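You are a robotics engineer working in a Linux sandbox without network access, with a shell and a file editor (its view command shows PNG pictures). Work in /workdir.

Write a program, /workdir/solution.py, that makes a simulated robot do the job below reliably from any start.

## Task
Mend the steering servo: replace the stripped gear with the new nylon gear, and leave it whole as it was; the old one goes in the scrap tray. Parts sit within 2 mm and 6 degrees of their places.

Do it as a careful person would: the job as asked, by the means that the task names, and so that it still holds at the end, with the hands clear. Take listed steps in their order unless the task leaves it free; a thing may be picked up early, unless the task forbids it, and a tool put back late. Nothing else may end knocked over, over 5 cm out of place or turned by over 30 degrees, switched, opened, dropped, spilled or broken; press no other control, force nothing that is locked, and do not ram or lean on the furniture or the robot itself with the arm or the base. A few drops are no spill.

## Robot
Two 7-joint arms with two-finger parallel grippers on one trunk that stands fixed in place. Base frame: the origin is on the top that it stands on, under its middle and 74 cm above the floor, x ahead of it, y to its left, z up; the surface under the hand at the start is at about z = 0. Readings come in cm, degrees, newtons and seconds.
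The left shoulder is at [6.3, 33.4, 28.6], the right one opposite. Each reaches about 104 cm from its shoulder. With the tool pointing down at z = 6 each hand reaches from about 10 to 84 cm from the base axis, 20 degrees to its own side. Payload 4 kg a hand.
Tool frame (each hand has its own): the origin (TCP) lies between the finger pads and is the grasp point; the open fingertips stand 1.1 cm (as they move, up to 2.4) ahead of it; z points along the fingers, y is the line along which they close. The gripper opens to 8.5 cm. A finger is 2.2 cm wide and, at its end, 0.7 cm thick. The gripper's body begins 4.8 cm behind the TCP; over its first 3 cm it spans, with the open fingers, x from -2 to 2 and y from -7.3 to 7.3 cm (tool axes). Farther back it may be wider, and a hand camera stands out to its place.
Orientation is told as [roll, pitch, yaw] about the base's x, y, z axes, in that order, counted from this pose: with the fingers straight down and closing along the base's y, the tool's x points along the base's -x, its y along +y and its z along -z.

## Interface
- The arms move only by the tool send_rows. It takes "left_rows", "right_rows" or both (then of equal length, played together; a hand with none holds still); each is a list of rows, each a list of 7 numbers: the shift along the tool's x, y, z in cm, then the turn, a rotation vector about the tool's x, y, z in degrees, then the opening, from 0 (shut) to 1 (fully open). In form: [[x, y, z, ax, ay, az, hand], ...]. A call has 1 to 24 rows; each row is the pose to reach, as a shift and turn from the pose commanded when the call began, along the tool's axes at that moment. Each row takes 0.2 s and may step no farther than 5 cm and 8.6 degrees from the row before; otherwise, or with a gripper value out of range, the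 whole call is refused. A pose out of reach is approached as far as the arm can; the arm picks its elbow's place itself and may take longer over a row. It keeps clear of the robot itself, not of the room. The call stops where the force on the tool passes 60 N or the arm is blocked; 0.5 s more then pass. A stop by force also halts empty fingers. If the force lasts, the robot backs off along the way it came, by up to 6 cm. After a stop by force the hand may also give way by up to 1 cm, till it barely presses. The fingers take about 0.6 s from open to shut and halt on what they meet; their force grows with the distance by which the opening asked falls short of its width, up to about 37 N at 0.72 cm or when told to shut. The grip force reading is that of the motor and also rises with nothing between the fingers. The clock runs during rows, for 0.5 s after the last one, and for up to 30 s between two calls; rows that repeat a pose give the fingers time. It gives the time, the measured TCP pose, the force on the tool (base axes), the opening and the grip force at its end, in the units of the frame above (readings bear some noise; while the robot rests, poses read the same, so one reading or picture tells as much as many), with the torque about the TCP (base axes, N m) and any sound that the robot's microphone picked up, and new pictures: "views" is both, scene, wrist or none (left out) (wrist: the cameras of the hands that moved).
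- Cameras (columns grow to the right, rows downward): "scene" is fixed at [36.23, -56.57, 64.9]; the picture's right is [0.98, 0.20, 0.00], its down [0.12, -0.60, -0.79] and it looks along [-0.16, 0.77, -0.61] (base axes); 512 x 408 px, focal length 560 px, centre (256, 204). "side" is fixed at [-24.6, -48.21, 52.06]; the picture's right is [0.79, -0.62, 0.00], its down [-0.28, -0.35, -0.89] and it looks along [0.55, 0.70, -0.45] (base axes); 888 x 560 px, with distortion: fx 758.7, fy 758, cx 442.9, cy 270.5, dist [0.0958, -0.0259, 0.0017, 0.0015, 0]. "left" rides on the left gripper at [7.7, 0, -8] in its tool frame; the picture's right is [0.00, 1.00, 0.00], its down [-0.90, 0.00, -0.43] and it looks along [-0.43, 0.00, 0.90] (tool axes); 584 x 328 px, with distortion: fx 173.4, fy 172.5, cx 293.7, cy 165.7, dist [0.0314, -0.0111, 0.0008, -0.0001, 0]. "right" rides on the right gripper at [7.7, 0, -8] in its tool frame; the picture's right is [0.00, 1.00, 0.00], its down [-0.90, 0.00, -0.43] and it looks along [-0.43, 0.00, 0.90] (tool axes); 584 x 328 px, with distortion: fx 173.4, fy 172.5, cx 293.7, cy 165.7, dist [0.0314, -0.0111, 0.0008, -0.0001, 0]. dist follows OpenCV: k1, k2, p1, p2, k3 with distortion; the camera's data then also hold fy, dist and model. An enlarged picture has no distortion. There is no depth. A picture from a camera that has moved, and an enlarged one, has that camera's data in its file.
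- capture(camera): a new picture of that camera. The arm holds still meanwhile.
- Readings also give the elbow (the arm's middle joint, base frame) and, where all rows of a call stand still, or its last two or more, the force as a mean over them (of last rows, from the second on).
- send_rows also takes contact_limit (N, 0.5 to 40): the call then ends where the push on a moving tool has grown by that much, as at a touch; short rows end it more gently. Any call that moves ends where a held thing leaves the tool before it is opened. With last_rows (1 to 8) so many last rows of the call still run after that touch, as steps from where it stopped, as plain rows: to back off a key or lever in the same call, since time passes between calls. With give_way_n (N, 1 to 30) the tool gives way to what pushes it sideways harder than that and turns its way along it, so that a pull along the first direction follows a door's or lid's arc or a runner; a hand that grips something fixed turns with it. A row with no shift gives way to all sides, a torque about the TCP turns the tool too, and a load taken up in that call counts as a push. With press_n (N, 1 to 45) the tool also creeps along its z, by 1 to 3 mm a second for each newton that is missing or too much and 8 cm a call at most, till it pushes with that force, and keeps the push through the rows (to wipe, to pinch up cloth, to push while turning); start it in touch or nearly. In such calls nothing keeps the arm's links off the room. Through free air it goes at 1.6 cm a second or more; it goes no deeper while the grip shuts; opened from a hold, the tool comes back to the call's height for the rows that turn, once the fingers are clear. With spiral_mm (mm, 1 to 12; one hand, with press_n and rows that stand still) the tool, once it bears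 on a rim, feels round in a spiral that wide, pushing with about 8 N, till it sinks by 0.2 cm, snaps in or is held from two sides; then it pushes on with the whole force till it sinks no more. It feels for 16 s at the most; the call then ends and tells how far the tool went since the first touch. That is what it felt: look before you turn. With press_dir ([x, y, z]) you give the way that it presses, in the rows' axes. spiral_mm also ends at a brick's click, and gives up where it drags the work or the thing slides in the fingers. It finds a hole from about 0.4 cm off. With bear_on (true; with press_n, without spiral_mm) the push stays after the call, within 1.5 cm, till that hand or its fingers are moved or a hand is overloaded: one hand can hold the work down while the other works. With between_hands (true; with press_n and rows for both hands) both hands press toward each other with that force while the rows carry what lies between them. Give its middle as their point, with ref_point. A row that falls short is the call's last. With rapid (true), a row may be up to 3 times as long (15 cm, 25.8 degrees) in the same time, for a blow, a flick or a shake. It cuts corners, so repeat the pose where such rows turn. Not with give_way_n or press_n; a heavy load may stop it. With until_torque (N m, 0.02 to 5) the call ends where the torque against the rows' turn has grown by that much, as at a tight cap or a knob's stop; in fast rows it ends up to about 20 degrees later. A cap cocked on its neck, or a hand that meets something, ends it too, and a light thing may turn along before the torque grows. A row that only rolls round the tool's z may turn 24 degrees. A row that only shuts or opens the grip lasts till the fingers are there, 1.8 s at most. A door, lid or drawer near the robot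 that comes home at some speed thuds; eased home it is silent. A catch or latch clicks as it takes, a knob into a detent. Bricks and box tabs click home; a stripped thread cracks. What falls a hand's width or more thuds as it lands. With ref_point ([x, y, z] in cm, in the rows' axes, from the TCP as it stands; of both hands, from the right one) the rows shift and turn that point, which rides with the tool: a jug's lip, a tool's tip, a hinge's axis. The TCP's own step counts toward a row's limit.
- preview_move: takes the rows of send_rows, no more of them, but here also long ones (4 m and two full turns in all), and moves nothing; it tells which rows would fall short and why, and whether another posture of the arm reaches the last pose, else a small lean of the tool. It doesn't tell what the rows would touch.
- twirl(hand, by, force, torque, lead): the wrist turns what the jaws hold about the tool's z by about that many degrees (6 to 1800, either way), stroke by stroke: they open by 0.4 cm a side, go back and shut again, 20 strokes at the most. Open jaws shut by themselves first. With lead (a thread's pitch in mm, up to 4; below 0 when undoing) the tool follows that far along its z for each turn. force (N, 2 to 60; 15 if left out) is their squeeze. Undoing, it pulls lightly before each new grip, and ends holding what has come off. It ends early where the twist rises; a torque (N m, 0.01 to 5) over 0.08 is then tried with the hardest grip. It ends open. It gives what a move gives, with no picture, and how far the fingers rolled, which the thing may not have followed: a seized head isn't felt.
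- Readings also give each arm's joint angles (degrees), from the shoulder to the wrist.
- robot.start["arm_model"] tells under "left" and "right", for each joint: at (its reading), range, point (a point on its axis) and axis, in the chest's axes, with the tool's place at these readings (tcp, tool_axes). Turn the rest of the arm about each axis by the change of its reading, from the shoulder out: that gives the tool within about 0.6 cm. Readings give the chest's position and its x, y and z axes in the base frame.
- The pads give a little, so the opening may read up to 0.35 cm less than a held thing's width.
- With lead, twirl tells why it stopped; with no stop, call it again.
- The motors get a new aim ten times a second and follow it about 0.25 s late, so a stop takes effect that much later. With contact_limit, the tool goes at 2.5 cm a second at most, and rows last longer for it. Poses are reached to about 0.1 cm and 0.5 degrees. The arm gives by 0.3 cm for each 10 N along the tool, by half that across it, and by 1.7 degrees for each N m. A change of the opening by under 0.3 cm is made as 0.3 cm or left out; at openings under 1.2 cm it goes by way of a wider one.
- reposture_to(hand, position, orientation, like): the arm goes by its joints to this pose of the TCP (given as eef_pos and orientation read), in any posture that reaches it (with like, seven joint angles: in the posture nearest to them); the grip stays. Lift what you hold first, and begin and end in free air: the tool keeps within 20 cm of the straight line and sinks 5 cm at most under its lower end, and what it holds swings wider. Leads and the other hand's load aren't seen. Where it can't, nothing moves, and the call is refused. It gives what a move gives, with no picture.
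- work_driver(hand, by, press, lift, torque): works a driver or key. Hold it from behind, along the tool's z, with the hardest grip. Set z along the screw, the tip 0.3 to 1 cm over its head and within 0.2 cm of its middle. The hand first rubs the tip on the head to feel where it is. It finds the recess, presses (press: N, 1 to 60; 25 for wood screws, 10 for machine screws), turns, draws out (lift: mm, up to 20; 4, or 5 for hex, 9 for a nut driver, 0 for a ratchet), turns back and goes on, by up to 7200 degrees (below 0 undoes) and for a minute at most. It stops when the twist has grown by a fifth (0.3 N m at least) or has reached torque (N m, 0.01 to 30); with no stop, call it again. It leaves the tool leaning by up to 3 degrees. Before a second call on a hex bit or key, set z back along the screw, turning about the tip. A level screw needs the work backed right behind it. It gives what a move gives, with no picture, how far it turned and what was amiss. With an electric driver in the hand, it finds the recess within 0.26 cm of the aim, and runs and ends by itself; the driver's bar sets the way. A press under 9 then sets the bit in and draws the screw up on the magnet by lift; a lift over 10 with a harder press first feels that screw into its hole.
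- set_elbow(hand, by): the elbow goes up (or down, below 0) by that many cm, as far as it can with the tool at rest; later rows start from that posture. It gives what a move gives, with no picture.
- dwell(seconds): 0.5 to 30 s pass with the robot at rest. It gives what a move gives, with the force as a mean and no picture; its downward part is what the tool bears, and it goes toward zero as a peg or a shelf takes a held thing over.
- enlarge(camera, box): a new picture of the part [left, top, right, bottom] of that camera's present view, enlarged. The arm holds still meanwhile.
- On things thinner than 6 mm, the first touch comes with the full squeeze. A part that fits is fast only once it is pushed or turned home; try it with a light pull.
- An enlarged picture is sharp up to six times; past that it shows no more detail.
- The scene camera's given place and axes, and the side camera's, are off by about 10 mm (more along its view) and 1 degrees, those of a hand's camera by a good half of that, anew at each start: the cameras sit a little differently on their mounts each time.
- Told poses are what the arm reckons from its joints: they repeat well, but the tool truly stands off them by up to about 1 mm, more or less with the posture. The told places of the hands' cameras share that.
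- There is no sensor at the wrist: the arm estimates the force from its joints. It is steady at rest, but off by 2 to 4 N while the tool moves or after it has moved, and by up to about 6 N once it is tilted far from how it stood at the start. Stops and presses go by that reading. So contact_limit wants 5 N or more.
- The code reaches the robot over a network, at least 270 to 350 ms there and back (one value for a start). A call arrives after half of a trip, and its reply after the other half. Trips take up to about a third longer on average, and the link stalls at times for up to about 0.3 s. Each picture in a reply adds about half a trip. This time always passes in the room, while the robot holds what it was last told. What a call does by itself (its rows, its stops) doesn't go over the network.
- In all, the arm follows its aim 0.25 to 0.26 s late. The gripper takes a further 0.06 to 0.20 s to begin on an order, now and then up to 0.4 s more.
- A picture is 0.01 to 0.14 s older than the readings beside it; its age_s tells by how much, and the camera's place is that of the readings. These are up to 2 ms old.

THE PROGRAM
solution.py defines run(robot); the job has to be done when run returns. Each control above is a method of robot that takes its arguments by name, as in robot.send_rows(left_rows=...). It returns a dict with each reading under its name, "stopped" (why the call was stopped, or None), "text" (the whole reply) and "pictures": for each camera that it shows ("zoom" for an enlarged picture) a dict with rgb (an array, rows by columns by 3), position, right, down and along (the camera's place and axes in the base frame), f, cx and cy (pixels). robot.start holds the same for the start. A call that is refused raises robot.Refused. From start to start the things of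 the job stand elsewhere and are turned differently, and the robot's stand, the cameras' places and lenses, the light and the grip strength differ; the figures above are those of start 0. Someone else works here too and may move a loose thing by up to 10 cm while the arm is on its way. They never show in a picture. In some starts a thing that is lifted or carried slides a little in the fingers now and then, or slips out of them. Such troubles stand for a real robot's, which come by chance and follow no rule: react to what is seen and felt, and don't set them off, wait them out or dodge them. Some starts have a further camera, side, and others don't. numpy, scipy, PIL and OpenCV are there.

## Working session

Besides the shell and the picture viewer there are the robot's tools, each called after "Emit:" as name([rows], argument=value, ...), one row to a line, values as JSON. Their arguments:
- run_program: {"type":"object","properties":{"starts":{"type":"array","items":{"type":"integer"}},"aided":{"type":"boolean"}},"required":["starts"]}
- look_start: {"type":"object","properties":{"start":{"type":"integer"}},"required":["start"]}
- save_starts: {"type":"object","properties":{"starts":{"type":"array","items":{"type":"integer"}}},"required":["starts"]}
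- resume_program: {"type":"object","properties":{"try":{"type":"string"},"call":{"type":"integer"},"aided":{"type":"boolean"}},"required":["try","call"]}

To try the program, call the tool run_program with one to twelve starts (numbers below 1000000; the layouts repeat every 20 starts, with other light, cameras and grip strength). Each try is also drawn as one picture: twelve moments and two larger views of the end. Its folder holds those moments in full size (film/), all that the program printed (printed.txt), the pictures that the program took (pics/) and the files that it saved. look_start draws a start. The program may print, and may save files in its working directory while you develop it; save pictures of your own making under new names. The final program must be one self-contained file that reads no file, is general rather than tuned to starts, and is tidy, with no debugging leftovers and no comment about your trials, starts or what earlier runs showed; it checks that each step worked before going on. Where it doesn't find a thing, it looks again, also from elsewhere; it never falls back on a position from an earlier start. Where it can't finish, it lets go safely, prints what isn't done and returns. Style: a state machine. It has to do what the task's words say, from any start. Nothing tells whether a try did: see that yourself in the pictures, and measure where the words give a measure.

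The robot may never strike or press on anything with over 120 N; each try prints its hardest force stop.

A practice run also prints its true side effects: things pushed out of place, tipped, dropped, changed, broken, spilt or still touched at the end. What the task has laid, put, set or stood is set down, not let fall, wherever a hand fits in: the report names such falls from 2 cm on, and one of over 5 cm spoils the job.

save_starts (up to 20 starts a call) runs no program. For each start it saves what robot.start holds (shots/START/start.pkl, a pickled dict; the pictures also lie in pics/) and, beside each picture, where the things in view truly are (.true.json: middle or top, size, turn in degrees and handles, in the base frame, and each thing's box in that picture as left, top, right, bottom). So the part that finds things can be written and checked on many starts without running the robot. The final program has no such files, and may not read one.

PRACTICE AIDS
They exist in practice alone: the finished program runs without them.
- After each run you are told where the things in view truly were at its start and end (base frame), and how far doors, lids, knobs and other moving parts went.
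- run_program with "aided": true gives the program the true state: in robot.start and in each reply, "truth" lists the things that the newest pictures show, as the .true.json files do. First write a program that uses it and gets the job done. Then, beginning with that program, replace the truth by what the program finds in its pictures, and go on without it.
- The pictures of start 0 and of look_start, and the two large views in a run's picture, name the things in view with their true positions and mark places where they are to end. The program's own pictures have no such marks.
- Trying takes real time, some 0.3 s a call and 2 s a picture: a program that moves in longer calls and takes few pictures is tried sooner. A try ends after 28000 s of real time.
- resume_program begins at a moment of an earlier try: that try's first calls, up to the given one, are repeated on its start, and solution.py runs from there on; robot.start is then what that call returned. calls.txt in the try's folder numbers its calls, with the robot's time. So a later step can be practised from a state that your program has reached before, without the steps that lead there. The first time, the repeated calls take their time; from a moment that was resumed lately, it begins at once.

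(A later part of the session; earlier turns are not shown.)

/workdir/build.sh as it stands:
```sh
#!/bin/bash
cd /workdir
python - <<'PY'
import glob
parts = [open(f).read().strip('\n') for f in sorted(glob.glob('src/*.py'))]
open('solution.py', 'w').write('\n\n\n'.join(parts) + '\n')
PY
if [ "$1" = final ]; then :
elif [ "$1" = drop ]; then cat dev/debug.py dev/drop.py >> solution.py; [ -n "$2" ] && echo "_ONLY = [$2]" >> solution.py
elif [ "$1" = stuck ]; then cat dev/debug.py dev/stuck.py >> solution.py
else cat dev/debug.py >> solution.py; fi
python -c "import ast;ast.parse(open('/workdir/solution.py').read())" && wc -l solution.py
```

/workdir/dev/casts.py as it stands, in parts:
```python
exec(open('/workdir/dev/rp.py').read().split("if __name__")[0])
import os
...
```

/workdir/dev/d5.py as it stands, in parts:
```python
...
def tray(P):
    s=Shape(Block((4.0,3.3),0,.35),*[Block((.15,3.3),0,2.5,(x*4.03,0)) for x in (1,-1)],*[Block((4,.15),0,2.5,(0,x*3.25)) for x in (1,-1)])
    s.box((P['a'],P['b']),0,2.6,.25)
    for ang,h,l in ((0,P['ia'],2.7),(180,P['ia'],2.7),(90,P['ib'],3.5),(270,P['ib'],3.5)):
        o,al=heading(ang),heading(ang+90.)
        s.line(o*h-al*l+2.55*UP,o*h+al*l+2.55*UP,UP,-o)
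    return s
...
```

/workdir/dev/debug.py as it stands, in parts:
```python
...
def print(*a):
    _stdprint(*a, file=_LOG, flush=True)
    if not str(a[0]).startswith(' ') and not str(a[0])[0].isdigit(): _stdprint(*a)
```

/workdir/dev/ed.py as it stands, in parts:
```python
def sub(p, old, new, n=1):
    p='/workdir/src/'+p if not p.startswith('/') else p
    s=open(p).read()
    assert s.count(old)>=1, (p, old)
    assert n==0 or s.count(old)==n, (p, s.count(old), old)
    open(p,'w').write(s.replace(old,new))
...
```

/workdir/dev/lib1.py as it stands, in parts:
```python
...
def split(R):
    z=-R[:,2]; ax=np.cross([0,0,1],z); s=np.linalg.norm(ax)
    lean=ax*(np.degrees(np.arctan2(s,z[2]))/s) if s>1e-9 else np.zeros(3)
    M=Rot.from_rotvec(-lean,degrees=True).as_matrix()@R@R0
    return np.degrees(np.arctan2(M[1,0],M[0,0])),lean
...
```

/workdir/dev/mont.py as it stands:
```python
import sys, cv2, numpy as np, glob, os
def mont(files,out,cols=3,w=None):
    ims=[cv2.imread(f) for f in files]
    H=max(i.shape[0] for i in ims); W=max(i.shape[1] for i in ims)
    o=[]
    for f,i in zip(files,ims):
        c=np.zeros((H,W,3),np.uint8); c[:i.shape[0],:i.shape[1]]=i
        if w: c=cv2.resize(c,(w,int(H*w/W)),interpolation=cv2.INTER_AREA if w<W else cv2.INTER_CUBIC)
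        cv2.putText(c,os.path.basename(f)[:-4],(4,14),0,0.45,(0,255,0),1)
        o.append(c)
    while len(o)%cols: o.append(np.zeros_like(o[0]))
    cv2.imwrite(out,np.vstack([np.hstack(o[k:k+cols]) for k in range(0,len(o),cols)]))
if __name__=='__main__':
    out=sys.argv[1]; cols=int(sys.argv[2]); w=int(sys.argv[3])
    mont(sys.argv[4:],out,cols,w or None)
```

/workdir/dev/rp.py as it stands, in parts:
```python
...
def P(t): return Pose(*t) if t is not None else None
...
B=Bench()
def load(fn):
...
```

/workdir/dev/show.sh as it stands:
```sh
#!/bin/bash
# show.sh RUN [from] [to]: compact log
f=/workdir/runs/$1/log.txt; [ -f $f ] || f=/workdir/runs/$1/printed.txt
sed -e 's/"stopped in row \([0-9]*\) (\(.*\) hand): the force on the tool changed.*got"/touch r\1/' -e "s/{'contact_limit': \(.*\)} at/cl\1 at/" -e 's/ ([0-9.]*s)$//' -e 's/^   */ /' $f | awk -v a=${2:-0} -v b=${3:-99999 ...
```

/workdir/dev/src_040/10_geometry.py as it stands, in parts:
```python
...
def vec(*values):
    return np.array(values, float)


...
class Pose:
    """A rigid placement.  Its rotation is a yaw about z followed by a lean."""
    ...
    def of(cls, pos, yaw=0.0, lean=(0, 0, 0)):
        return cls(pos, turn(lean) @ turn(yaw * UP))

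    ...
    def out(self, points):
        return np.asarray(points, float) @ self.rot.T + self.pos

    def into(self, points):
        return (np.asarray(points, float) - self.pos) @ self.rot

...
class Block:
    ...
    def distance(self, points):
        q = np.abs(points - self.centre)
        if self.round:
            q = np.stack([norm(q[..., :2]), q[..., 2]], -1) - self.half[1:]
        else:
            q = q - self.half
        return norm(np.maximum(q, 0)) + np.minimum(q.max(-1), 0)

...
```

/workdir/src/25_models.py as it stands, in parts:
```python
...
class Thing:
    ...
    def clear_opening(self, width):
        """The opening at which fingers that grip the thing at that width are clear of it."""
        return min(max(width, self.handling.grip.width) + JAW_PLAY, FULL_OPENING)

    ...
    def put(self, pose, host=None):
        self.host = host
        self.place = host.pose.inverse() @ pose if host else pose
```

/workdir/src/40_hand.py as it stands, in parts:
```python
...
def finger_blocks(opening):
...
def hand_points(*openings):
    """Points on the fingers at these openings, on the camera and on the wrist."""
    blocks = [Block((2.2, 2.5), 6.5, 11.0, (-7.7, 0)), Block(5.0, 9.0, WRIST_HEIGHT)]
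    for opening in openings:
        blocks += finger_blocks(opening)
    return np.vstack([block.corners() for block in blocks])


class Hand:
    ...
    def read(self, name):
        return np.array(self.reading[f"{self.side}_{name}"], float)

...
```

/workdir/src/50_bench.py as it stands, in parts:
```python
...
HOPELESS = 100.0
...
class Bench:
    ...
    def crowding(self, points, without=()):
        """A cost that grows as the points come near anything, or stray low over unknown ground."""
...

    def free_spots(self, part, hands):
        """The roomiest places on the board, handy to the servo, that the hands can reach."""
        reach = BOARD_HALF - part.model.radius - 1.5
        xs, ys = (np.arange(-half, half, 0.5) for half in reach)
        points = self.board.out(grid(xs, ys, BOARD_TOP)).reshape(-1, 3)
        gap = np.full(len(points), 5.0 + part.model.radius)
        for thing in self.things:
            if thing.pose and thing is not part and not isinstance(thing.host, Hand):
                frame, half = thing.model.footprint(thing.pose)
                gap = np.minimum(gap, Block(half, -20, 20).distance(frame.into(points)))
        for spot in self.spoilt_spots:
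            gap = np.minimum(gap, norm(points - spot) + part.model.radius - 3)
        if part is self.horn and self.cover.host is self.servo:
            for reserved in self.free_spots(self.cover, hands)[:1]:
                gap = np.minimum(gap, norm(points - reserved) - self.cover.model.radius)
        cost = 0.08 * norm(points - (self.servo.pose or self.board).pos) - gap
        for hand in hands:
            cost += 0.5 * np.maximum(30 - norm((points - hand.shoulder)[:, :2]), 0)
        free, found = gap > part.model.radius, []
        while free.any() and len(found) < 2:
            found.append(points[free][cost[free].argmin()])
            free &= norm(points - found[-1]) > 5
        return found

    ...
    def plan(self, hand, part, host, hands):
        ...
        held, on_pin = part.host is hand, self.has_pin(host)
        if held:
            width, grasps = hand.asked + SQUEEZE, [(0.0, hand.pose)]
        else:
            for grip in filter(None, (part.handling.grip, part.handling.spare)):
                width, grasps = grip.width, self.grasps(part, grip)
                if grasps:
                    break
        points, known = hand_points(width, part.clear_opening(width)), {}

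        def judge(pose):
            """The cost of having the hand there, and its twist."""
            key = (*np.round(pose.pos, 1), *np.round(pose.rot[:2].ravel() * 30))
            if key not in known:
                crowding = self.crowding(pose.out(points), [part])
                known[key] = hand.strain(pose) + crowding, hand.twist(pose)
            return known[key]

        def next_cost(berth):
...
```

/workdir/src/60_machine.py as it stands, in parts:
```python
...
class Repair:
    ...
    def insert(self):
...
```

Emit:
run_program(starts=[143,155,146,135,123,115], aided=true)

```text
start 143: the program ran to its end; ended at 506 s after 319 calls; force stops 0; side effects: none; picture: runs/041_start143/film.png
truly, at the start (base frame, cm): steering servo middle [27.1, -4.2, 4.2], turned -137.0 degrees; nylon gear middle [20.5, 4.1, 1.9], turned 103.0 degrees; gear cover middle [27.3, -4.1, 6.5], turned -137.0 degrees; blue servo horn middle [25.9, -5.4, 8.5], turned -137.0 degrees; scrap tray top [35.3, 6.8, 1.5], turned -150.0 degrees; leaflet middle [45.3, -14.7, 13.3], turned -139.0 degrees; scrap tray middle [35.3, 6.8, 2.4], turned -150.0 degrees; repair board middle [26.7, 0.1, 1.4], turned -132.0 degrees; teal club t-shirt middle [62.4, 36.8, 4.3], its own corners (two of the hem, then the upper outer ends) [[70.8, 46.1, 0.9], [62.2, 34.3, 0.2], [61.9, 51.2, 0.3], [72.7, 38.2, 0.1]], the middle of its top edge [51.2, 29.7, 1.1], 13% lying open
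truly, at the end (base frame, cm): steering servo middle [27.1, -4.2, 4.2], turned -137.0 degrees; nylon gear middle [27.1, -4.2, 6.3], turned 42.0 degrees; gear cover middle [27.3, -4.0, 6.5], turned -137.0 degrees; blue servo horn middle [25.9, -5.3, 8.5], turned -137.0 degrees; stripped gear middle [35.3, 6.9, 2.3], turned -21.0 degrees; scrap tray top [35.3, 6.9, 1.5], turned -150.0 degrees; repair board middle [26.8, 0.2, 1.4], turned -132.0 degrees; leaflet middle [45.3, -14.7, 13.3], turned -139.0 degrees; scrap tray middle [35.3, 6.9, 2.4], turned -150.0 degrees
CARRY: something slipped out of the right hand
DROP ('stripped gear', 'scrap tray')
CARRY: the stripped gear left the fingers
The servo is mended.

start 155: the program ran to its end; ended at 515 s after 323 calls; force stops 0; side effects: none; picture: runs/041_start155/film.png
truly, at the start (base frame, cm): steering servo middle [41.0, 11.2, 4.2], turned -129.0 degrees; nylon gear middle [22.3, 12.2, 0.8], turned -149.0 degrees; gear cover middle [41.1, 11.4, 6.5], turned -129.0 degrees; blue servo horn middle [39.9, 9.9, 8.5], turned -129.0 degrees; scrap tray top [29.8, -5.9, 1.5], turned -153.0 degrees; leaflet middle [51.9, -8.2, 13.3], turned -134.0 degrees; scrap tray middle [29.8, -5.9, 2.4], turned -153.0 degrees; repair board middle [35.4, 7.3, 1.4], turned -132.0 degrees; teal club t-shirt middle [69.5, 43.9, 4.3], its own corners (two of the hem, then the upper outer ends) [[77.9, 53.2, 0.9], [69.2, 41.3, 0.2], [69.0, 58.2, 0.3], [79.7, 45.3, 0.1]], the middle of its top edge [58.3, 36.7, 1.1], 13% lying open
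truly, at the end (base frame, cm): steering servo middle [40.9, 11.1, 4.2], turned -129.0 degrees; nylon gear middle [40.9, 11.1, 6.3], turned -69.0 degrees; gear cover middle [41.1, 11.3, 6.5], turned -129.0 degrees; blue servo horn middle [39.9, 9.8, 8.5], turned -129.0 degrees; stripped gear middle [29.8, -5.8, 2.3], turned -60.0 degrees; scrap tray top [29.8, -5.9, 1.5], turned -153.0 degrees; repair board middle [35.4, 7.3, 1.4], turned -132.0 degrees; leaflet middle [51.9, -8.2, 13.3], turned -134.0 degrees; scrap tray middle [29.8, -5.9, 2.4], turned -153.0 degrees
DROP ('gear cover', None)
CARRY: the gear cover left the fingers
APPROACH: the nylon gear is not where it was
The servo is mended.

start 146: the program ran to its end; ended at 402 s after 278 calls; force stops 0; side effects: none; picture: runs/041_start146/film.png
truly, at the start (base frame, cm): steering servo middle [35.4, 12.7, 4.2], turned 176.0 degrees; nylon gear middle [23.7, 8.1, 1.9], turned -51.0 degrees; gear cover middle [35.6, 12.7, 6.5], turned 176.0 degrees; blue servo horn middle [33.7, 12.8, 8.5], turned 176.0 degrees; scrap tray top [14.4, -2.4, 1.5], turned 70.0 degrees; leaflet middle [50.0, -7.8, 13.3], turned -129.0 degrees; teal club t-shirt middle [69.5, 43.9, 4.3], its own corners (two of the hem, then the upper outer ends) [[77.9, 53.2, 0.9], [69.2, 41.3, 0.2], [69.0, 58.2, 0.3], [79.7, 45.3, 0.1]], the middle of its top edge [58.3, 36.7, 1.1], 13% lying open; repair board middle [31.7, 10.0, 1.4], turned -129.0 degrees; scrap tray middle [14.4, -2.4, 2.4], turned 70.0 degrees
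truly, at the end (base frame, cm): steering servo middle [35.3, 12.7, 4.2], turned 176.0 degrees; nylon gear middle [35.3, 12.7, 6.3], turned -4.0 degrees; gear cover middle [35.5, 12.7, 6.5], turned 176.0 degrees; blue servo horn middle [33.7, 12.8, 8.5], turned 176.0 degrees; stripped gear middle [14.4, -2.3, 2.3], turned 161.0 degrees; scrap tray top [14.4, -2.4, 1.5], turned 70.0 degrees; repair board middle [31.7, 10.1, 1.4], turned -129.0 degrees; leaflet middle [50.0, -7.8, 13.3], turned -129.0 degrees; scrap tray middle [14.4, -2.4, 2.4], turned 70.0 degrees
DROP ('output gear', 'peg')
CARRY: the output gear left the fingers
The servo is mended.

start 135: the program ran to its end; ended at 451 s after 287 calls; force stops 0; side effects: none; picture: runs/041_start135/film.png
truly, at the start (base frame, cm): steering servo middle [41.0, 11.2, 4.2], turned -129.0 degrees; nylon gear middle [22.3, 12.2, 0.8], turned -149.0 degrees; gear cover middle [41.1, 11.4, 6.5], turned -129.0 degrees; blue servo horn middle [39.9, 9.9, 8.5], turned -129.0 degrees; scrap tray top [29.8, -5.9, 1.5], turned -153.0 degrees; leaflet middle [51.9, -8.2, 13.3], turned -134.0 degrees; scrap tray middle [29.8, -5.9, 2.4], turned -153.0 degrees; repair board middle [35.4, 7.3, 1.4], turned -132.0 degrees; teal club t-shirt middle [69.5, 43.9, 4.3], its own corners (two of the hem, then the upper outer ends) [[77.9, 53.2, 0.9], [69.2, 41.3, 0.2], [69.0, 58.2, 0.3], [79.7, 45.3, 0.1]], the middle of its top edge [58.3, 36.7, 1.1], 13% lying open
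truly, at the end (base frame, cm): steering servo middle [41.0, 11.3, 4.2], turned -129.0 degrees; nylon gear middle [41.0, 11.2, 6.3], turned 111.0 degrees; gear cover middle [41.1, 11.4, 6.5], turned -129.0 degrees; blue servo horn middle [39.9, 9.9, 8.5], turned -129.0 degrees; stripped gear middle [29.9, -5.9, 2.3], turned -61.0 degrees; scrap tray top [29.8, -5.9, 1.5], turned -153.0 degrees; repair board middle [35.4, 7.3, 1.4], turned -132.0 degrees; leaflet middle [51.9, -8.2, 13.3], turned -134.0 degrees; scrap tray middle [29.8, -5.9, 2.4], turned -153.0 degrees
DROP ('gear cover', 'servo')
CARRY: the gear cover left the fingers
The servo is mended.

start 123: the program ran to its end; ended at 568 s after 369 calls; force stops 0; side effects: none; picture: runs/041_start123/film.png
truly, at the start (base frame, cm): steering servo middle [27.1, -4.2, 4.2], turned -137.0 degrees; nylon gear middle [20.5, 4.1, 1.9], turned 103.0 degrees; gear cover middle [27.3, -4.1, 6.5], turned -137.0 degrees; blue servo horn middle [25.9, -5.4, 8.5], turned -137.0 degrees; scrap tray top [35.3, 6.8, 1.5], turned -150.0 degrees; leaflet middle [45.3, -14.7, 13.3], turned -139.0 degrees; scrap tray middle [35.3, 6.8, 2.4], turned -150.0 degrees; repair board middle [26.7, 0.1, 1.4], turned -132.0 degrees; teal club t-shirt middle [62.4, 36.8, 4.3], its own corners (two of the hem, then the upper outer ends) [[70.8, 46.1, 0.9], [62.2, 34.3, 0.2], [61.9, 51.2, 0.3], [72.7, 38.2, 0.1]], the middle of its top edge [51.2, 29.7, 1.1], 13% lying open
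truly, at the end (base frame, cm): steering servo middle [27.1, -4.2, 4.2], turned -137.0 degrees; nylon gear middle [27.1, -4.2, 6.3], turned 161.0 degrees; gear cover middle [27.3, -4.1, 6.5], turned -137.0 degrees; blue servo horn middle [25.9, -5.4, 8.5], turned -137.0 degrees; stripped gear middle [35.4, 6.8, 2.3], turned 70.0 degrees; scrap tray top [35.3, 6.8, 1.5], turned -150.0 degrees; repair board middle [26.8, 0.1, 1.4], turned -132.0 degrees; leaflet middle [45.3, -14.7, 13.3], turned -139.0 degrees; scrap tray middle [35.3, 6.8, 2.4], turned -150.0 degrees
DROP ('stripped gear', 'scrap tray')
CARRY: the stripped gear left the fingers
GRASP: the fingers met something on their way to the stripped gear
GRASP: the fingers met something on their way to the stripped gear
GRASP: the fingers met something on their way to the stripped gear
APPROACH: the nylon gear is not where it was
The servo is mended.

start 115: the program ran to its end; ended at 571 s after 350 calls; force stops 0; side effects: none; picture: runs/041_start115/film.png
truly, at the start (base frame, cm): steering servo middle [41.0, 11.2, 4.2], turned -129.0 degrees; nylon gear middle [22.3, 12.2, 0.8], turned -149.0 degrees; gear cover middle [41.1, 11.4, 6.5], turned -129.0 degrees; blue servo horn middle [39.9, 9.9, 8.5], turned -129.0 degrees; scrap tray top [29.8, -5.9, 1.5], turned -153.0 degrees; leaflet middle [51.9, -8.2, 13.3], turned -134.0 degrees; scrap tray middle [29.8, -5.9, 2.4], turned -153.0 degrees; teal club t-shirt middle [69.5, 43.9, 4.3], its own corners (two of the hem, then the upper outer ends) [[77.9, 53.2, 0.9], [69.2, 41.3, 0.2], [69.0, 58.2, 0.3], [79.7, 45.3, 0.1]], the middle of its top edge [58.3, 36.7, 1.1], 13% lying open; repair board middle [35.4, 7.3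, 1.4], turned -132.0 degrees
truly, at the end (base frame, cm): steering servo middle [40.9, 11.3, 4.2], turned -129.0 degrees; nylon gear middle [40.8, 11.3, 6.3], turned 111.0 degrees; gear cover middle [41.0, 11.4, 6.5], turned -129.0 degrees; blue servo horn middle [39.8, 9.9, 8.5], turned -129.0 degrees; stripped gear middle [29.8, -5.8, 2.3], turned -60.0 degrees; scrap tray top [29.8, -5.8, 1.5], turned -153.0 degrees; repair board middle [35.4, 7.3, 1.4], turned -132.0 degrees; leaflet middle [51.9, -8.2, 13.3], turned -134.0 degrees; scrap tray middle [29.8, -5.8, 2.4], turned -153.0 degrees
DROP ('output gear', 'servo')
CARRY: the output gear left the fingers
The servo is mended.
```

```bash
cd /workdir && grep -c leant runs/041_*/log.txt; grep -h RAISE runs/041_*/log.txt | cut -c1-260 | head -40; for r in runs/041_*; do echo $r; grep "elbow" $r/log.txt | grep -v RAISE | awk '{for(i=1;i<=NF;i++) if($i=="y" && $(i-1)!="shoulder"){print $(i+1), $0}}' | sort -n | tail -1 | cut -c1-160; done
```

```text
runs/041_start115/log.txt:0
runs/041_start123/log.txt:0
runs/041_start135/log.txt:0
runs/041_start143/log.txt:0
runs/041_start146/log.txt:0
runs/041_start155/log.txt:0
      RAISE [ 27.2  -30.    64.82] y 20.5 -> [ 17.7  -25.2   68.19] y 10.2 tool [-0.01 -0.03  0.04] 0.36 dt 2.4 ['right hand out of reach, approached as far as the arm can: row 1']
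      RAISE [ 26.9  -30.31  65.01] y 20.4 -> [ 17.5  -25.7   68.41] y 10.3 tool [-0.04 -0.03  0.01] 0.00 dt 2.4 ['right hand out of reach, approached as far as the arm can: row 1']
runs/041_start115
13.1       elbow right [ 31.11 -15.61  57.5 ] y 13.1 shoulder y 6.6 wrist [41.76 13.3  50.98] span 63 tilt 0
runs/041_start123
20.5       elbow right [ 27.2  -30.    64.82] y 20.5 shoulder y 6.9 wrist [25.64 -5.7  44.95] span 38 tilt 0
runs/041_start135
12.8       elbow right [ 23.48 -26.8   66.42] y 12.8 shoulder y 4.8 wrist [45.6  -5.75 58.98] span 57 tilt 0
runs/041_start143
18.3       elbow right [ 32.5  -21.09  59.11] y 18.3 shoulder y 6.4 wrist [35.18  6.81 45.01] span 53 tilt 0
runs/041_start146
14.8       elbow right [ 25.6  -20.81  63.81] y 14.8 shoulder y 8.0 wrist [33.6   3.04 44.96] span 49 tilt 0
runs/041_start155
16.4       elbow right [ 33.3  -19.39  57.6 ] y 16.4 shoulder y 6.1 wrist [39.46  8.67 45.  ] span 56 tilt 0
```

```bash
cd /workdir && dev/show.sh 041_start123 200 420 | grep -v elbow | cut -c1-200 | head -90
```

```text
 215.8 CARRY right stripped gear -> scrap tray
CARRY: the stripped gear left the fingers
 215.8 RECOVER right stripped gear -> scrap tray
 TRUE steering servo [27.1, -4.2, 4.2] -137.0 0; brass gear [28.3, -3.1, 6.0] -137.0 0; nylon gear [20.5, 4.1, 1.9] 103.0 0; output gear [16.8, -5.7, 3.3] -134.0 0; gear cover [18.6, -13.9, 2.4] -140.
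 217.3 SEARCH right stripped gear -> scrap tray
 L042 n=132 share 0.44 [31.75  1.01  4.07] yaw 165.4 tilt 77.7
 L043 n=62 share 0.65 [29.25  6.44  1.27] yaw -158.8 tilt 31.2
 leaflet [13.98 -0.13]
 237.8 PLAN right stripped gear -> scrap tray
 grasp [28.94  7.77  3.84] yaw -77.3 tilt 7.0 berth [35.52  6.55  2.22] yaw -141.5 tilt 34.0 goal [34.79  7.82  4.64] yaw -60.0 tilt 9.8 lift 0.0
 237.8 APPROACH right stripped gear -> scrap tray
 L044 n=1 share 0.75 [29.24  6.42  1.23] yaw -158.7 tilt 31.0
 L045 n=1 share 0.73 [29.2   6.41  1.21] yaw -158.7 tilt 31.0
 251.5 GRASP right stripped gear -> scrap tray
 send cl6.0 at [28.84  7.9   5.93] err [-0.04  0.09  2.1 ] F [-0.4 -0.2  2.9] w 3.43 [touch r5]
GRASP: the fingers met something on their way to the stripped gear
 256.6 RECOVER right stripped gear -> scrap tray
 TRUE steering servo [27.1, -4.2, 4.1] -137.0 0; brass gear [28.3, -3.1, 6.0] -137.0 0; nylon gear [20.5, 4.1, 1.9] 103.0 0; output gear [16.8, -5.7, 3.3] -134.0 0; gear cover [18.6, -13.8, 2.3] -140.
 261.6 SEARCH right stripped gear -> scrap tray
 L046 n=62 share 0.65 [29.23  6.44  1.25] yaw -157.8 tilt 30.6
 leaflet [13.98 -0.13]
 264.9 PLAN right stripped gear -> scrap tray
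 grasp [29.15  7.54  4.03] yaw -66.3 tilt 10.3 berth [35.52  6.55  2.22] yaw -153.1 tilt 34.0 goal [34.92  7.59  4.85] yaw -60.0 tilt 11.2 lift 0.0
 264.9 APPROACH right stripped gear -> scrap tray
 L047 n=1 share 0.73 [29.24  6.41  1.22] yaw -157.8 tilt 30.8
 L048 n=1 share 0.72 [29.2   6.41  1.2 ] yaw -157.7 tilt 30.5
 277.5 GRASP right stripped gear -> scrap tray
 send cl6.0 at [29.13  7.58  6.21] err [0.02 0.02 2.18] F [ 1.4 -1.2  3.8] w 3.43 [touch r4]
GRASP: the fingers met something on their way to the stripped gear
 281.5 RECOVER right stripped gear -> scrap tray
 TRUE steering servo [27.1, -4.2, 4.1] -137.0 0; brass gear [28.3, -3.1, 6.0] -137.0 0; nylon gear [20.5, 4.1, 1.9] 103.0 0; output gear [16.8, -5.7, 3.3] -134.0 0; gear cover [18.5, -13.8, 2.3] -140.
 286.2 SEARCH right stripped gear -> scrap tray
 L049 n=62 share 0.67 [29.23  6.42  1.19] yaw 173.6 tilt 27.9
 leaflet [13.98 -0.13]
 289.6 PLAN right stripped gear -> scrap tray
 grasp [29.34  7.12  4.12] yaw 110.0 tilt 9.9 berth [35.52  6.55  2.22] yaw -177.7 tilt 34.0 goal [35.06  7.36  4.99] yaw 120.0 tilt 13.9 lift 0.0
 289.6 APPROACH right stripped gear -> scrap tray
 L050 n=1 share 0.63 [29.22  6.39  1.29] yaw 173.6 tilt 27.9
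 L051 n=1 share 0.66 [29.26  6.38  1.3 ] yaw 173.6 tilt 28.0
 307.9 GRASP right stripped gear -> scrap tray
 send cl6.0 at [29.44  7.12  6.26] err [0.07 0.06 2.15] F [ 1.5 -1.1  2.6] w 3.43 [touch r4]
GRASP: the fingers met something on their way to the stripped gear
 313.5 RECOVER right stripped gear -> scrap tray
 TRUE steering servo [27.1, -4.2, 4.1] -137.0 0; brass gear [28.3, -3.1, 6.0] -137.0 0; nylon gear [20.5, 4.1, 1.9] 103.0 0; output gear [16.8, -5.7, 3.3] -134.0 0; gear cover [18.5, -13.8, 2.3] -140.
 318.2 SEARCH right stripped gear -> scrap tray
 L052 n=62 share 0.72 [29.22  6.38  1.05] yaw -5.7 tilt 0.4
 leaflet [13.98 -0.13]
 321.5 PLAN right stripped gear -> scrap tray
 grasp [28.89  6.16  3.71] yaw -149.2 tilt 0.0 berth [35.3   6.93  1.9 ] yaw -96.5 tilt 0.0 goal [35.1   7.28  4.52] yaw 120.0 tilt 0.0 lift 0.0
 321.5 APPROACH right stripped gear -> scrap tray
 L053 n=1 share 0.72 [29.25  6.38  1.05] yaw -5.6 tilt 0.4
 L054 n=1 share 0.69 [29.23  6.37  1.07] yaw -5.7 tilt 0.1
 332.3 GRASP right stripped gear -> scrap tray
 send cl6.0 at [28.92  6.2   3.69] err [ 0.01  0.02 -0.02] F [-0.2 -0.1  2.2] w 3.43 
 344.1 CARRY right stripped gear -> scrap tray
 L055 n=60 share 0.68 [35.24  6.87  1.12] yaw 30.1 tilt 4.5
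 L056 n=1 share 0.65 [35.4   6.8   1.12] yaw 29.9 tilt 0.1
 L057 n=1 share 0.65 [35.32  6.93 11.4 ] yaw -95.9 tilt 3.6
 stripped gear in hand: [-0.34  0.   -2.59] yaw 143.8 tilt 3.6 [ 3.5   0.65 -0.  ]
 347.5 ALIGN right stripped gear -> scrap tray
 L058 n=1 share 0.62 [35.42  6.87  4.94] yaw -95.8 tilt 0.2
 stripped gear in hand: [-0.33 -0.04 -2.54] yaw 144.4 tilt 3.4 [ 3.39  0.58 -0.  ]
 353.3 LAY right stripped gear -> scrap tray
 send cl6.0 at [35.08  6.95  4.92] err [-0.02 -0.01  0.03] F [ 0.3 -0.3  1.4] w 2.24 
 send cl6.0 at [35.1   6.93  4.04] err [ 0.   -0.03  1.55] F [ 0.3 -0.8  2.2] w 2.24 [touch r10]
 359.5 RELEASE right stripped gear -> scrap tray
 L059 n=60 share 0.76 [35.4   6.92  0.96] yaw 29.3 tilt 6.0
 L060 n=1 share 0.66 [35.39  6.82  1.12] yaw 30.1 tilt 0.2
 L061 n=1 share 0.71 [35.43  6.77  1.51] yaw -96.6 tilt 0.3
 stripped gear in scrap tray: [ 0.01 -0.06  0.39] yaw -126.7 tilt 0.2 
 364.4 PLAN right nylon gear -> servo
 grasp [20.16  4.23  3.71] yaw 163.4 tilt 0.0 berth [27.14 -4.28  5.5 ] yaw 56.5 tilt 0.0 goal [26.84 -4.55  8.11] yaw -137.0 tilt 0.0 lift 0.0
 364.4 APPROACH right nylon gear -> servo
 L062 n=1 share 0.86 [20.57  4.1   1.18] yaw -3.0 tilt 0.2
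 L063 n=1 share 0.04 [20.31  4.58  1.09] yaw -11.7 tilt 1.8
 L064 n=62 share 0.36 [19.32  5.07  2.1 ] yaw -119.5 tilt 60.2
APPROACH: the nylon gear is not where it was
 372.4 RECOVER right nylon gear -> servo
 TRUE steering servo [27.1, -4.2, 4.2] -137.0 0; brass gear [28.3, -3.1, 6.0] -137.0 0; nylon gear [24.7, 8.2, 1.9] 101.0 0; output gear [16.8, -5.7, 3.3] -134.0 0; gear cover [18.5, -13.8, 2.4] -140.
 378.9 SEARCH right nylon gear -> servo
 L065 n=62 share 0.12 [19.1   6.84  2.35] yaw 52.4 tilt 92.2
 L066 n=62 share 0.84 [24.79  8.18  1.24] yaw -5.0 tilt 0.6
 leaflet [13.98 -0.13]
 391.5 PLAN right nylon gear -> servo
 grasp [24.38  8.32  3.71] yaw 161.4 tilt 0.0 berth [27.14 -4.28  5.5 ] yaw 56.5 tilt 0.0 goal [26.84 -4.55  8.11] yaw -137.0 tilt 0.0 lift 0.0
 391.5 APPROACH right nylon gear -> servo
 L067 n=1 share 0.86 [24.78  8.16  1.18] yaw -5.0 tilt 0.3
 L068 n=1 share 0.88 [24.77  8.19  1.12] yaw -5.0 tilt 0.1
 399.8 GRASP right nylon gear -> servo
 send cl6.0 at [24.39  8.36  3.72] err [0.01 0.02 0.02] F [ 1.  -1.6  0.8] w 3.41 
```

```bash
cd /workdir && grep TRUE runs/041_start123/log.txt | grep -o "stripped gear[^;]*;"; python dev/mont.py /tmp/m.png 3 584 runs/041_start123/L0{43,45,48,51,52,54}.jpg
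```

```text
stripped gear [29.1, 6.8, 2.0] 162.0 31;
stripped gear [29.1, 6.8, 1.9] 162.0 31;
stripped gear [29.1, 6.8, 1.9] 163.0 28;
stripped gear [29.2, 6.4, 1.9] 161.0 0;
stripped gear [35.4, 6.8, 2.3] 70.0 0;
```

View /tmp/m.png

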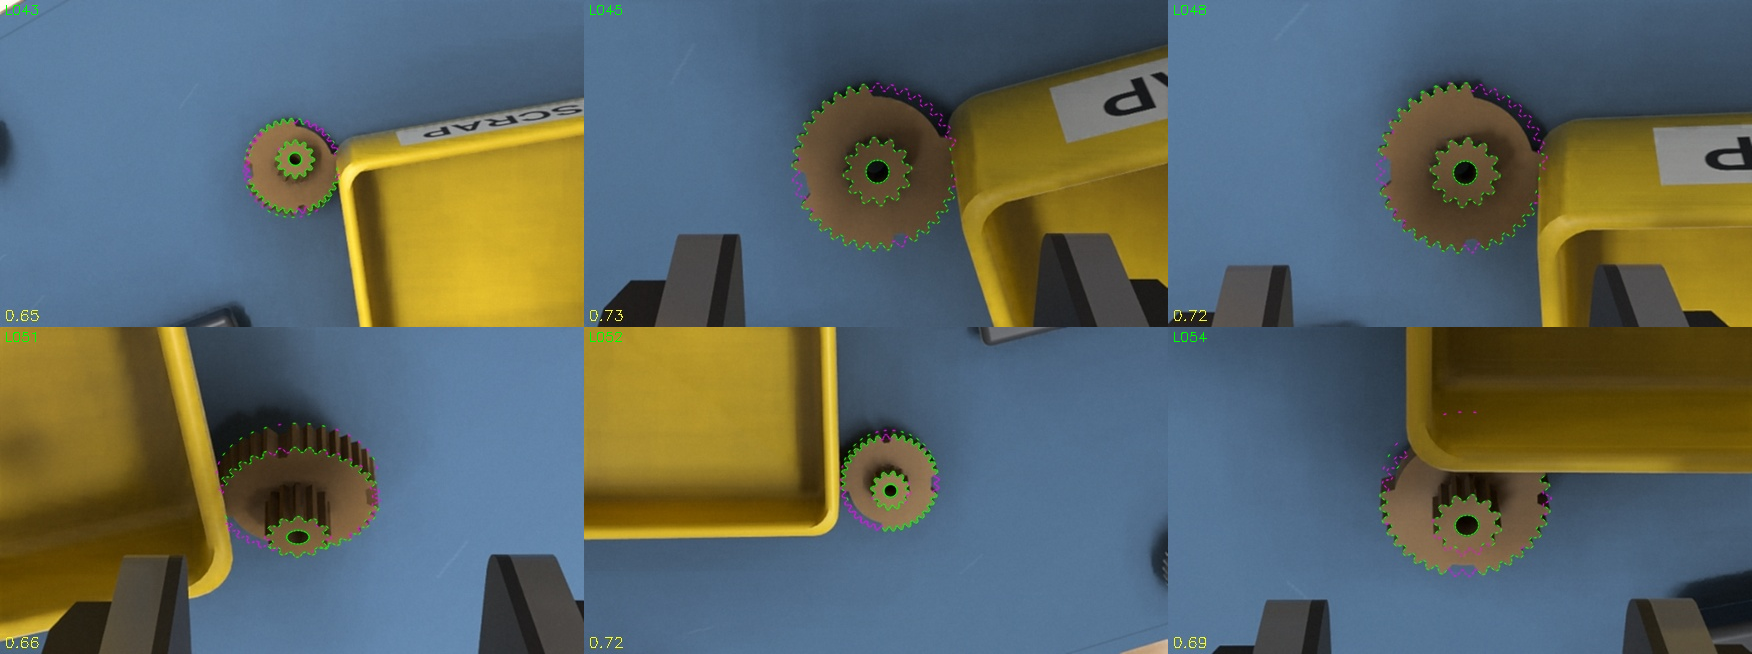

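```bash
cd /workdir && python - <<'E'
import sys; sys.path.insert(0,'/workdir/dev')
from ed import *
sub('50_bench.py','''    def free_spots(self, part, hands):''','''    def meets_rim(self, pose, opening):
        """Whether the fingers of a hand in that pose would stand on the tray's thin wall."""
        rim = pose.into(self.tray.pose.out(self.tray.model.plain.samples[:, :3]))
        return any(block.distance(rim).min() < 0.1 for block in finger_blocks(opening))

    def free_spots(self, part, hands):''')
sub('50_bench.py','''        points, known = hand_points(width, part.clear_opening(width)), {}
''','''        opening = part.clear_opening(width)
        points, known = hand_points(width, opening), {}
''')
sub('50_bench.py','''                crowding = self.crowding(pose.out(points), [part])
                known[key]''','''                crowding = self.crowding(pose.out(points), [part])
                if self.tray.pose and part is not self.tray and self.meets_rim(pose, opening):
                    crowding += HOPELESS
                known[key]''')
E
cat > /tmp/t4.py <<'E'
import sys,re; sys.path.insert(0,'/workdir/dev')
from rp import *
num=r'\[([^\]]*)\] yaw (\S+) tilt (\S+)'
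for f in sorted(glob.glob('/workdir/runs/031_*/log.txt'))+sorted(glob.glob('/workdir/runs/02[89]_*/log.txt'))+sorted(glob.glob('/workdir/runs/041_start123/log.txt')):
    L=open(f).read().split('\n'); tray=None; out=[]; last=None
    for i,l in enumerate(L):
        m=re.match(r'\s+L(\d+) n',l)
        if m:
            try: d=pickle.load(open(f.replace('log.txt','L%s.pkl'%m.group(1)),'rb'))
            except Exception: continue
            if d['name']=='scrap tray' and d['share']>0.42: tray=P(d['result'])
        if l.strip().startswith('grasp') and tray is not None:
            ps=re.findall(num,l); 
            B.tray.put(tray)
            for kind,p in (('g',ps[0]),('s',ps[2])):
                pose=Pose.of(vec(*map(float,p[0].split())),float(p[1]))
                rim=pose.into(tray.out(B.tray.model.plain.samples[:,:3]))
                dmin=min(b.distance(rim).min() for b in finger_blocks(3.4))
                if dmin<1.0: out.append('%s%.2f(t%s)'%(kind,dmin,p[2]))
    print(f[14:-8],*out)
E
python /tmp/t4.py
```

```text
031_start144 s0.78(t0.0) s0.78(t0.0)
031_start145 s0.70(t0.0) s0.70(t0.0)
031_start146 s0.80(t0.0) s0.80(t0.0)
031_start147 s0.72(t0.0) s0.72(t0.0) g-0.25(t15.3) g-0.32(t15.3) g-0.37(t24.8) g-0.30(t13.6) g-0.34(t24.9) g-0.36(t15.2)
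031_start148 s0.78(t0.0) s0.78(t0.0) s0.77(t0.6)
031_start149 s0.71(t0.0) s0.71(t0.0) s0.69(t0.2) s0.92(t4.8)
031_start150 s0.75(t0.0) s0.75(t0.0)
031_start151 s0.67(t0.0) s0.66(t0.0) s0.63(t0.8)
031_start152 s0.78(t0.0) s0.78(t0.0)
031_start153 s0.59(t22.0) s0.59(t22.0) s0.72(t22.6) s0.96(t19.5) s0.64(t21.4) s0.93(t10.7)
031_start154 s0.78(t0.0) s0.78(t0.0)
031_start155 s0.75(t0.0) s0.75(t0.0) s0.75(t0.6)
029_start132 s0.78(t0.0) s0.78(t0.0)
029_start133 s0.59(t22.0) s0.59(t22.0) s0.73(t22.2) s0.96(t19.3)
029_start134 s0.77(t0.0) s0.77(t0.0)
029_start135 s0.75(t0.0) s0.75(t0.0)
029_start136 s0.69(t0.0) s0.69(t0.0)
029_start137 s0.38(t0.0) s0.38(t0.0) s0.41(t0.4)
029_start138 s0.53(t12.0) s0.53(t12.0) s0.56(t12.7) s0.60(t12.7)
029_start139 s0.71(t0.0) s0.71(t0.0)
029_start140 s0.47(t0.0) s0.47(t0.0) s0.55(t0.5) s0.55(t0.5)
029_start141 s0.70(t0.0) s0.70(t0.0)
029_start142 s0.70(t0.0) s0.70(t0.0)
029_start143 s0.79(t0.0) s0.79(t0.0)
041_start123 s0.80(t0.0) s0.80(t0.0) g-0.40(t7.0) s0.80(t9.8) g-0.41(t10.3) s0.80(t11.2) g-0.35(t9.9) s0.80(t13.9) g0.70(t0.0) s0.80(t0.0)
```

```bash
cd /workdir && dev/show.sh 031_start147 225 420 | cut -c1-190 | head -80
```

```text
 228.8 RELEASE right stripped gear -> scrap tray
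 L043 n=60 share 0.89 [22.28  4.34  1.08] yaw 65.9 tilt 1.4
 L044 n=1 share 0.90 [22.28  4.32  1.08] yaw 65.6 tilt 0.3
 L045 n=1 share 0.72 [22.23  4.34  1.45] yaw -6.5 tilt 0.6
 stripped gear in scrap tray: [ 0.02 -0.09  0.02] yaw -72.3 tilt 0.3 
 233.8 PLAN right nylon gear -> servo
 grasp [ 26.43 -12.59   3.71] yaw -48.0 tilt 0.0 berth [32.14 17.91  5.5 ] yaw -46.8 tilt 0.0 goal [32.14 17.51  8.11] yaw -90.3 tilt 0.0 lift 0.0
 233.8 APPROACH right nylon gear -> servo
 L046 n=1 share 0.89 [ 26.17 -12.27   1.14] yaw -4.4 tilt 0.3
 L047 n=1 share 0.95 [ 26.18 -12.32   1.1 ] yaw -4.5 tilt 0.3
 243.2 GRASP right nylon gear -> servo
 send cl6.0 at [ 26.48 -12.63   3.69] err [ 0.03 -0.   -0.02] F [-0.7  0.9  2. ] w 3.44 
 254.7 CARRY right nylon gear -> servo
 L048 n=1 share 0.66 [32.16 17.91  1.1 ] yaw -90.4 tilt 0.0
 L049 n=1 share 0.77 [32.25 18.   11.41] yaw -46.6 tilt 3.8
 nylon gear in hand: [-0.44  0.05 -2.62] yaw 43.7 tilt 3.8 [ 3.79  0.25 -0.  ]
 259.4 ALIGN right nylon gear -> servo
 L050 n=1 share 0.82 [32.19 17.92  7.86] yaw -47.0 tilt 0.3
 nylon gear in hand: [-0.45  0.07 -2.55] yaw 43.7 tilt 3.8 [ 3.76  0.44 -0.  ]
 264.4 INSERT right nylon gear -> servo
 send cl6.0 at [32.24 17.48  8.03] err [0.   0.02 0.6 ] F [ 0.  -0.9  1.7] w 2.28 [touch r4]
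 271.0 VERIFY right nylon gear -> servo
 L051 n=1 share 0.75 [32.16 17.91  5.47] yaw -47.0 tilt 0.1
 nylon gear in hand: [-0.44  0.07 -2.55] yaw 43.8 tilt 3.6 [ 3.61  0.25 -0.  ]
 271.0 RELEASE right nylon gear -> servo
 L052 n=1 share 0.70 [32.15 17.92  1.1 ] yaw -90.5 tilt 0.0
 L053 n=1 share 0.85 [32.16 17.95  5.5 ] yaw -47.0 tilt 0.1
 nylon gear in servo: [-0.03  0.01  4.4 ] yaw 43.5 tilt 0.0 
 276.7 PLAN right output gear -> servo
 grasp [28.53  4.33  4.18] yaw -138.7 tilt 15.3 berth [37.19 -7.73  1.1 ] yaw 70.2 tilt 0.0 goal [36.1  -6.81  3.77] yaw 140.0 tilt 57.5 lift 0.0
 276.7 APPROACH right output gear -> None
 L054 n=1 share 0.61 [27.57  2.61  1.58] yaw 143.9 tilt 65.1
 L055 n=1 share 0.61 [27.56  2.64  1.66] yaw 143.9 tilt 65.3
 286.5 GRASP right output gear -> None
 send cl6.0 at [28.62  4.4   5.91] err [0.03 0.07 1.72] F [ 1.1 -2.2  4.3] w 3.36 [touch r5]
GRASP: the fingers met something on their way to the output gear
 290.5 RECOVER right output gear -> None
 295.0 PLAN right output gear -> servo
 grasp [27.93  3.77  4.18] yaw -137.8 tilt 15.3 berth [38.23 -8.6   1.59] yaw -108.9 tilt 57.0 goal [37.77 -8.22  4.13] yaw -40.0 tilt 14.5 lift 0.0
 295.0 APPROACH right output gear -> None
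 L056 n=1 share 0.56 [27.56  2.62  1.51] yaw 144.0 tilt 65.1
 L057 n=1 share 0.61 [27.55  2.66  1.61] yaw 143.9 tilt 65.1
 303.0 GRASP right output gear -> None
 send cl6.0 at [27.8   3.73  6.03] err [-0.07 -0.06  1.85] F [-0.3 -3.1  3. ] w 3.36 [touch r4]
GRASP: the fingers met something on their way to the output gear
 306.9 RECOVER right output gear -> None
 311.2 PLAN right output gear -> servo
 grasp [28.07  3.98  4.29] yaw -135.8 tilt 24.8 berth [38.23 -8.6   1.59] yaw -109.2 tilt 57.0 goal [37.58 -8.06  4.28] yaw -40.0 tilt 28.3 lift 0.0
 311.2 APPROACH right output gear -> None
 L058 n=1 share 0.47 [27.6   2.63  1.57] yaw 143.7 tilt 65.3
 L059 n=1 share 0.51 [27.56  2.64  1.58] yaw 143.9 tilt 65.2
 319.2 GRASP right output gear -> None
 send cl6.0 at [28.24  3.99  5.78] err [0.18 0.04 1.49] F [ 0.4 -2.1  2.5] w 3.36 [touch r6]
GRASP: the fingers met something on their way to the output gear
 324.3 RECOVER right output gear -> None
 328.7 PLAN right output gear -> servo
 grasp [28.37  4.16  4.08] yaw 41.8 tilt 13.6 berth [36.96 -6.4   1.59] yaw 30.6 tilt 57.0 goal [37.17 -7.62  4.12] yaw -80.0 tilt 7.4 lift 0.0
 328.7 APPROACH right output gear -> None
 L060 n=1 share 0.41 [27.06  2.22  1.69] yaw 144.9 tilt 71.6
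 L061 n=47 share 0.57 [29.08  4.37  2.89] yaw -41.7 tilt 114.4
 338.7 PLAN right output gear -> servo
 grasp [28.01  3.88  4.29] yaw 43.9 tilt 24.9 berth [ 33.53 -10.35   1.59] yaw 155.5 tilt 57.0 goal [ 34.14 -10.57   3.31] yaw -20.0 tilt 37.1 lift 0.6
 338.7 APPROACH right output gear -> None
 L062 n=1 share 0.66 [29.11  4.32  2.87] yaw -121.6 tilt 115.4
 L063 n=1 share 0.64 [29.14  4.32  2.8 ] yaw -118.6 tilt 115.1
 349.3 GRASP right output gear -> None
 send cl6.0 at [27.94  3.83  5.63] err [ 0.   -0.01  1.35] F [ 0.4 -3.1  2.9] w 3.36 [touch r6]
GRASP: the fingers met something on their way to the output gear
 353.6 RECOVER right output gear -> None
 358.1 PLAN right output gear -> servo
 grasp [27.83  3.59  4.18] yaw 42.3 tilt 15.2 berth [36.96 -6.4   1.59] yaw -81.6 tilt 57.0 goal [36.89 -5.98  3.46] yaw 100.0 tilt 51.9 lift 0.3
 358.1 APPROACH right output gear -> None
 L064 n=1 share 0.62 [29.03  4.35  2.96] yaw -116.3 tilt 115.5
 L065 n=1 share 0.62 [29.13  4.33  2.86] yaw -111.5 tilt 115.5
 366.9 GRASP right output gear -> None
 send cl6.0 at [27.9   3.57  4.21] err [-0.01 -0.01  0.  ] F [ 1.2 -2.8  2.1] w 3.36 
 378.0 CARRY right output gear -> None
 send  at [36.94 -6.1  15.13] err [ 0.03 -0.09 -0.01] F [-2.7 -3.9  2.1] w 2.24 
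 L066 n=1 share 0.62 [37.05 -6.56 13.19] yaw -86.1 tilt 56.5
 output gear in hand: [ 1.23 -0.03 -1.57] yaw -174.9 tilt 108.5 [   2.61 -108.44    0.  ]
```

```bash
cd /workdir && python - <<'E'
import sys; sys.path.insert(0,'/workdir/dev')
from ed import *
sub('50_bench.py','''                    crowding += HOPELESS
''','''                    crowding += HOPELESS / 3
''')
E
./build.sh drop && awk 'length>100' src/*.py
```

```text
2139 solution.py
```

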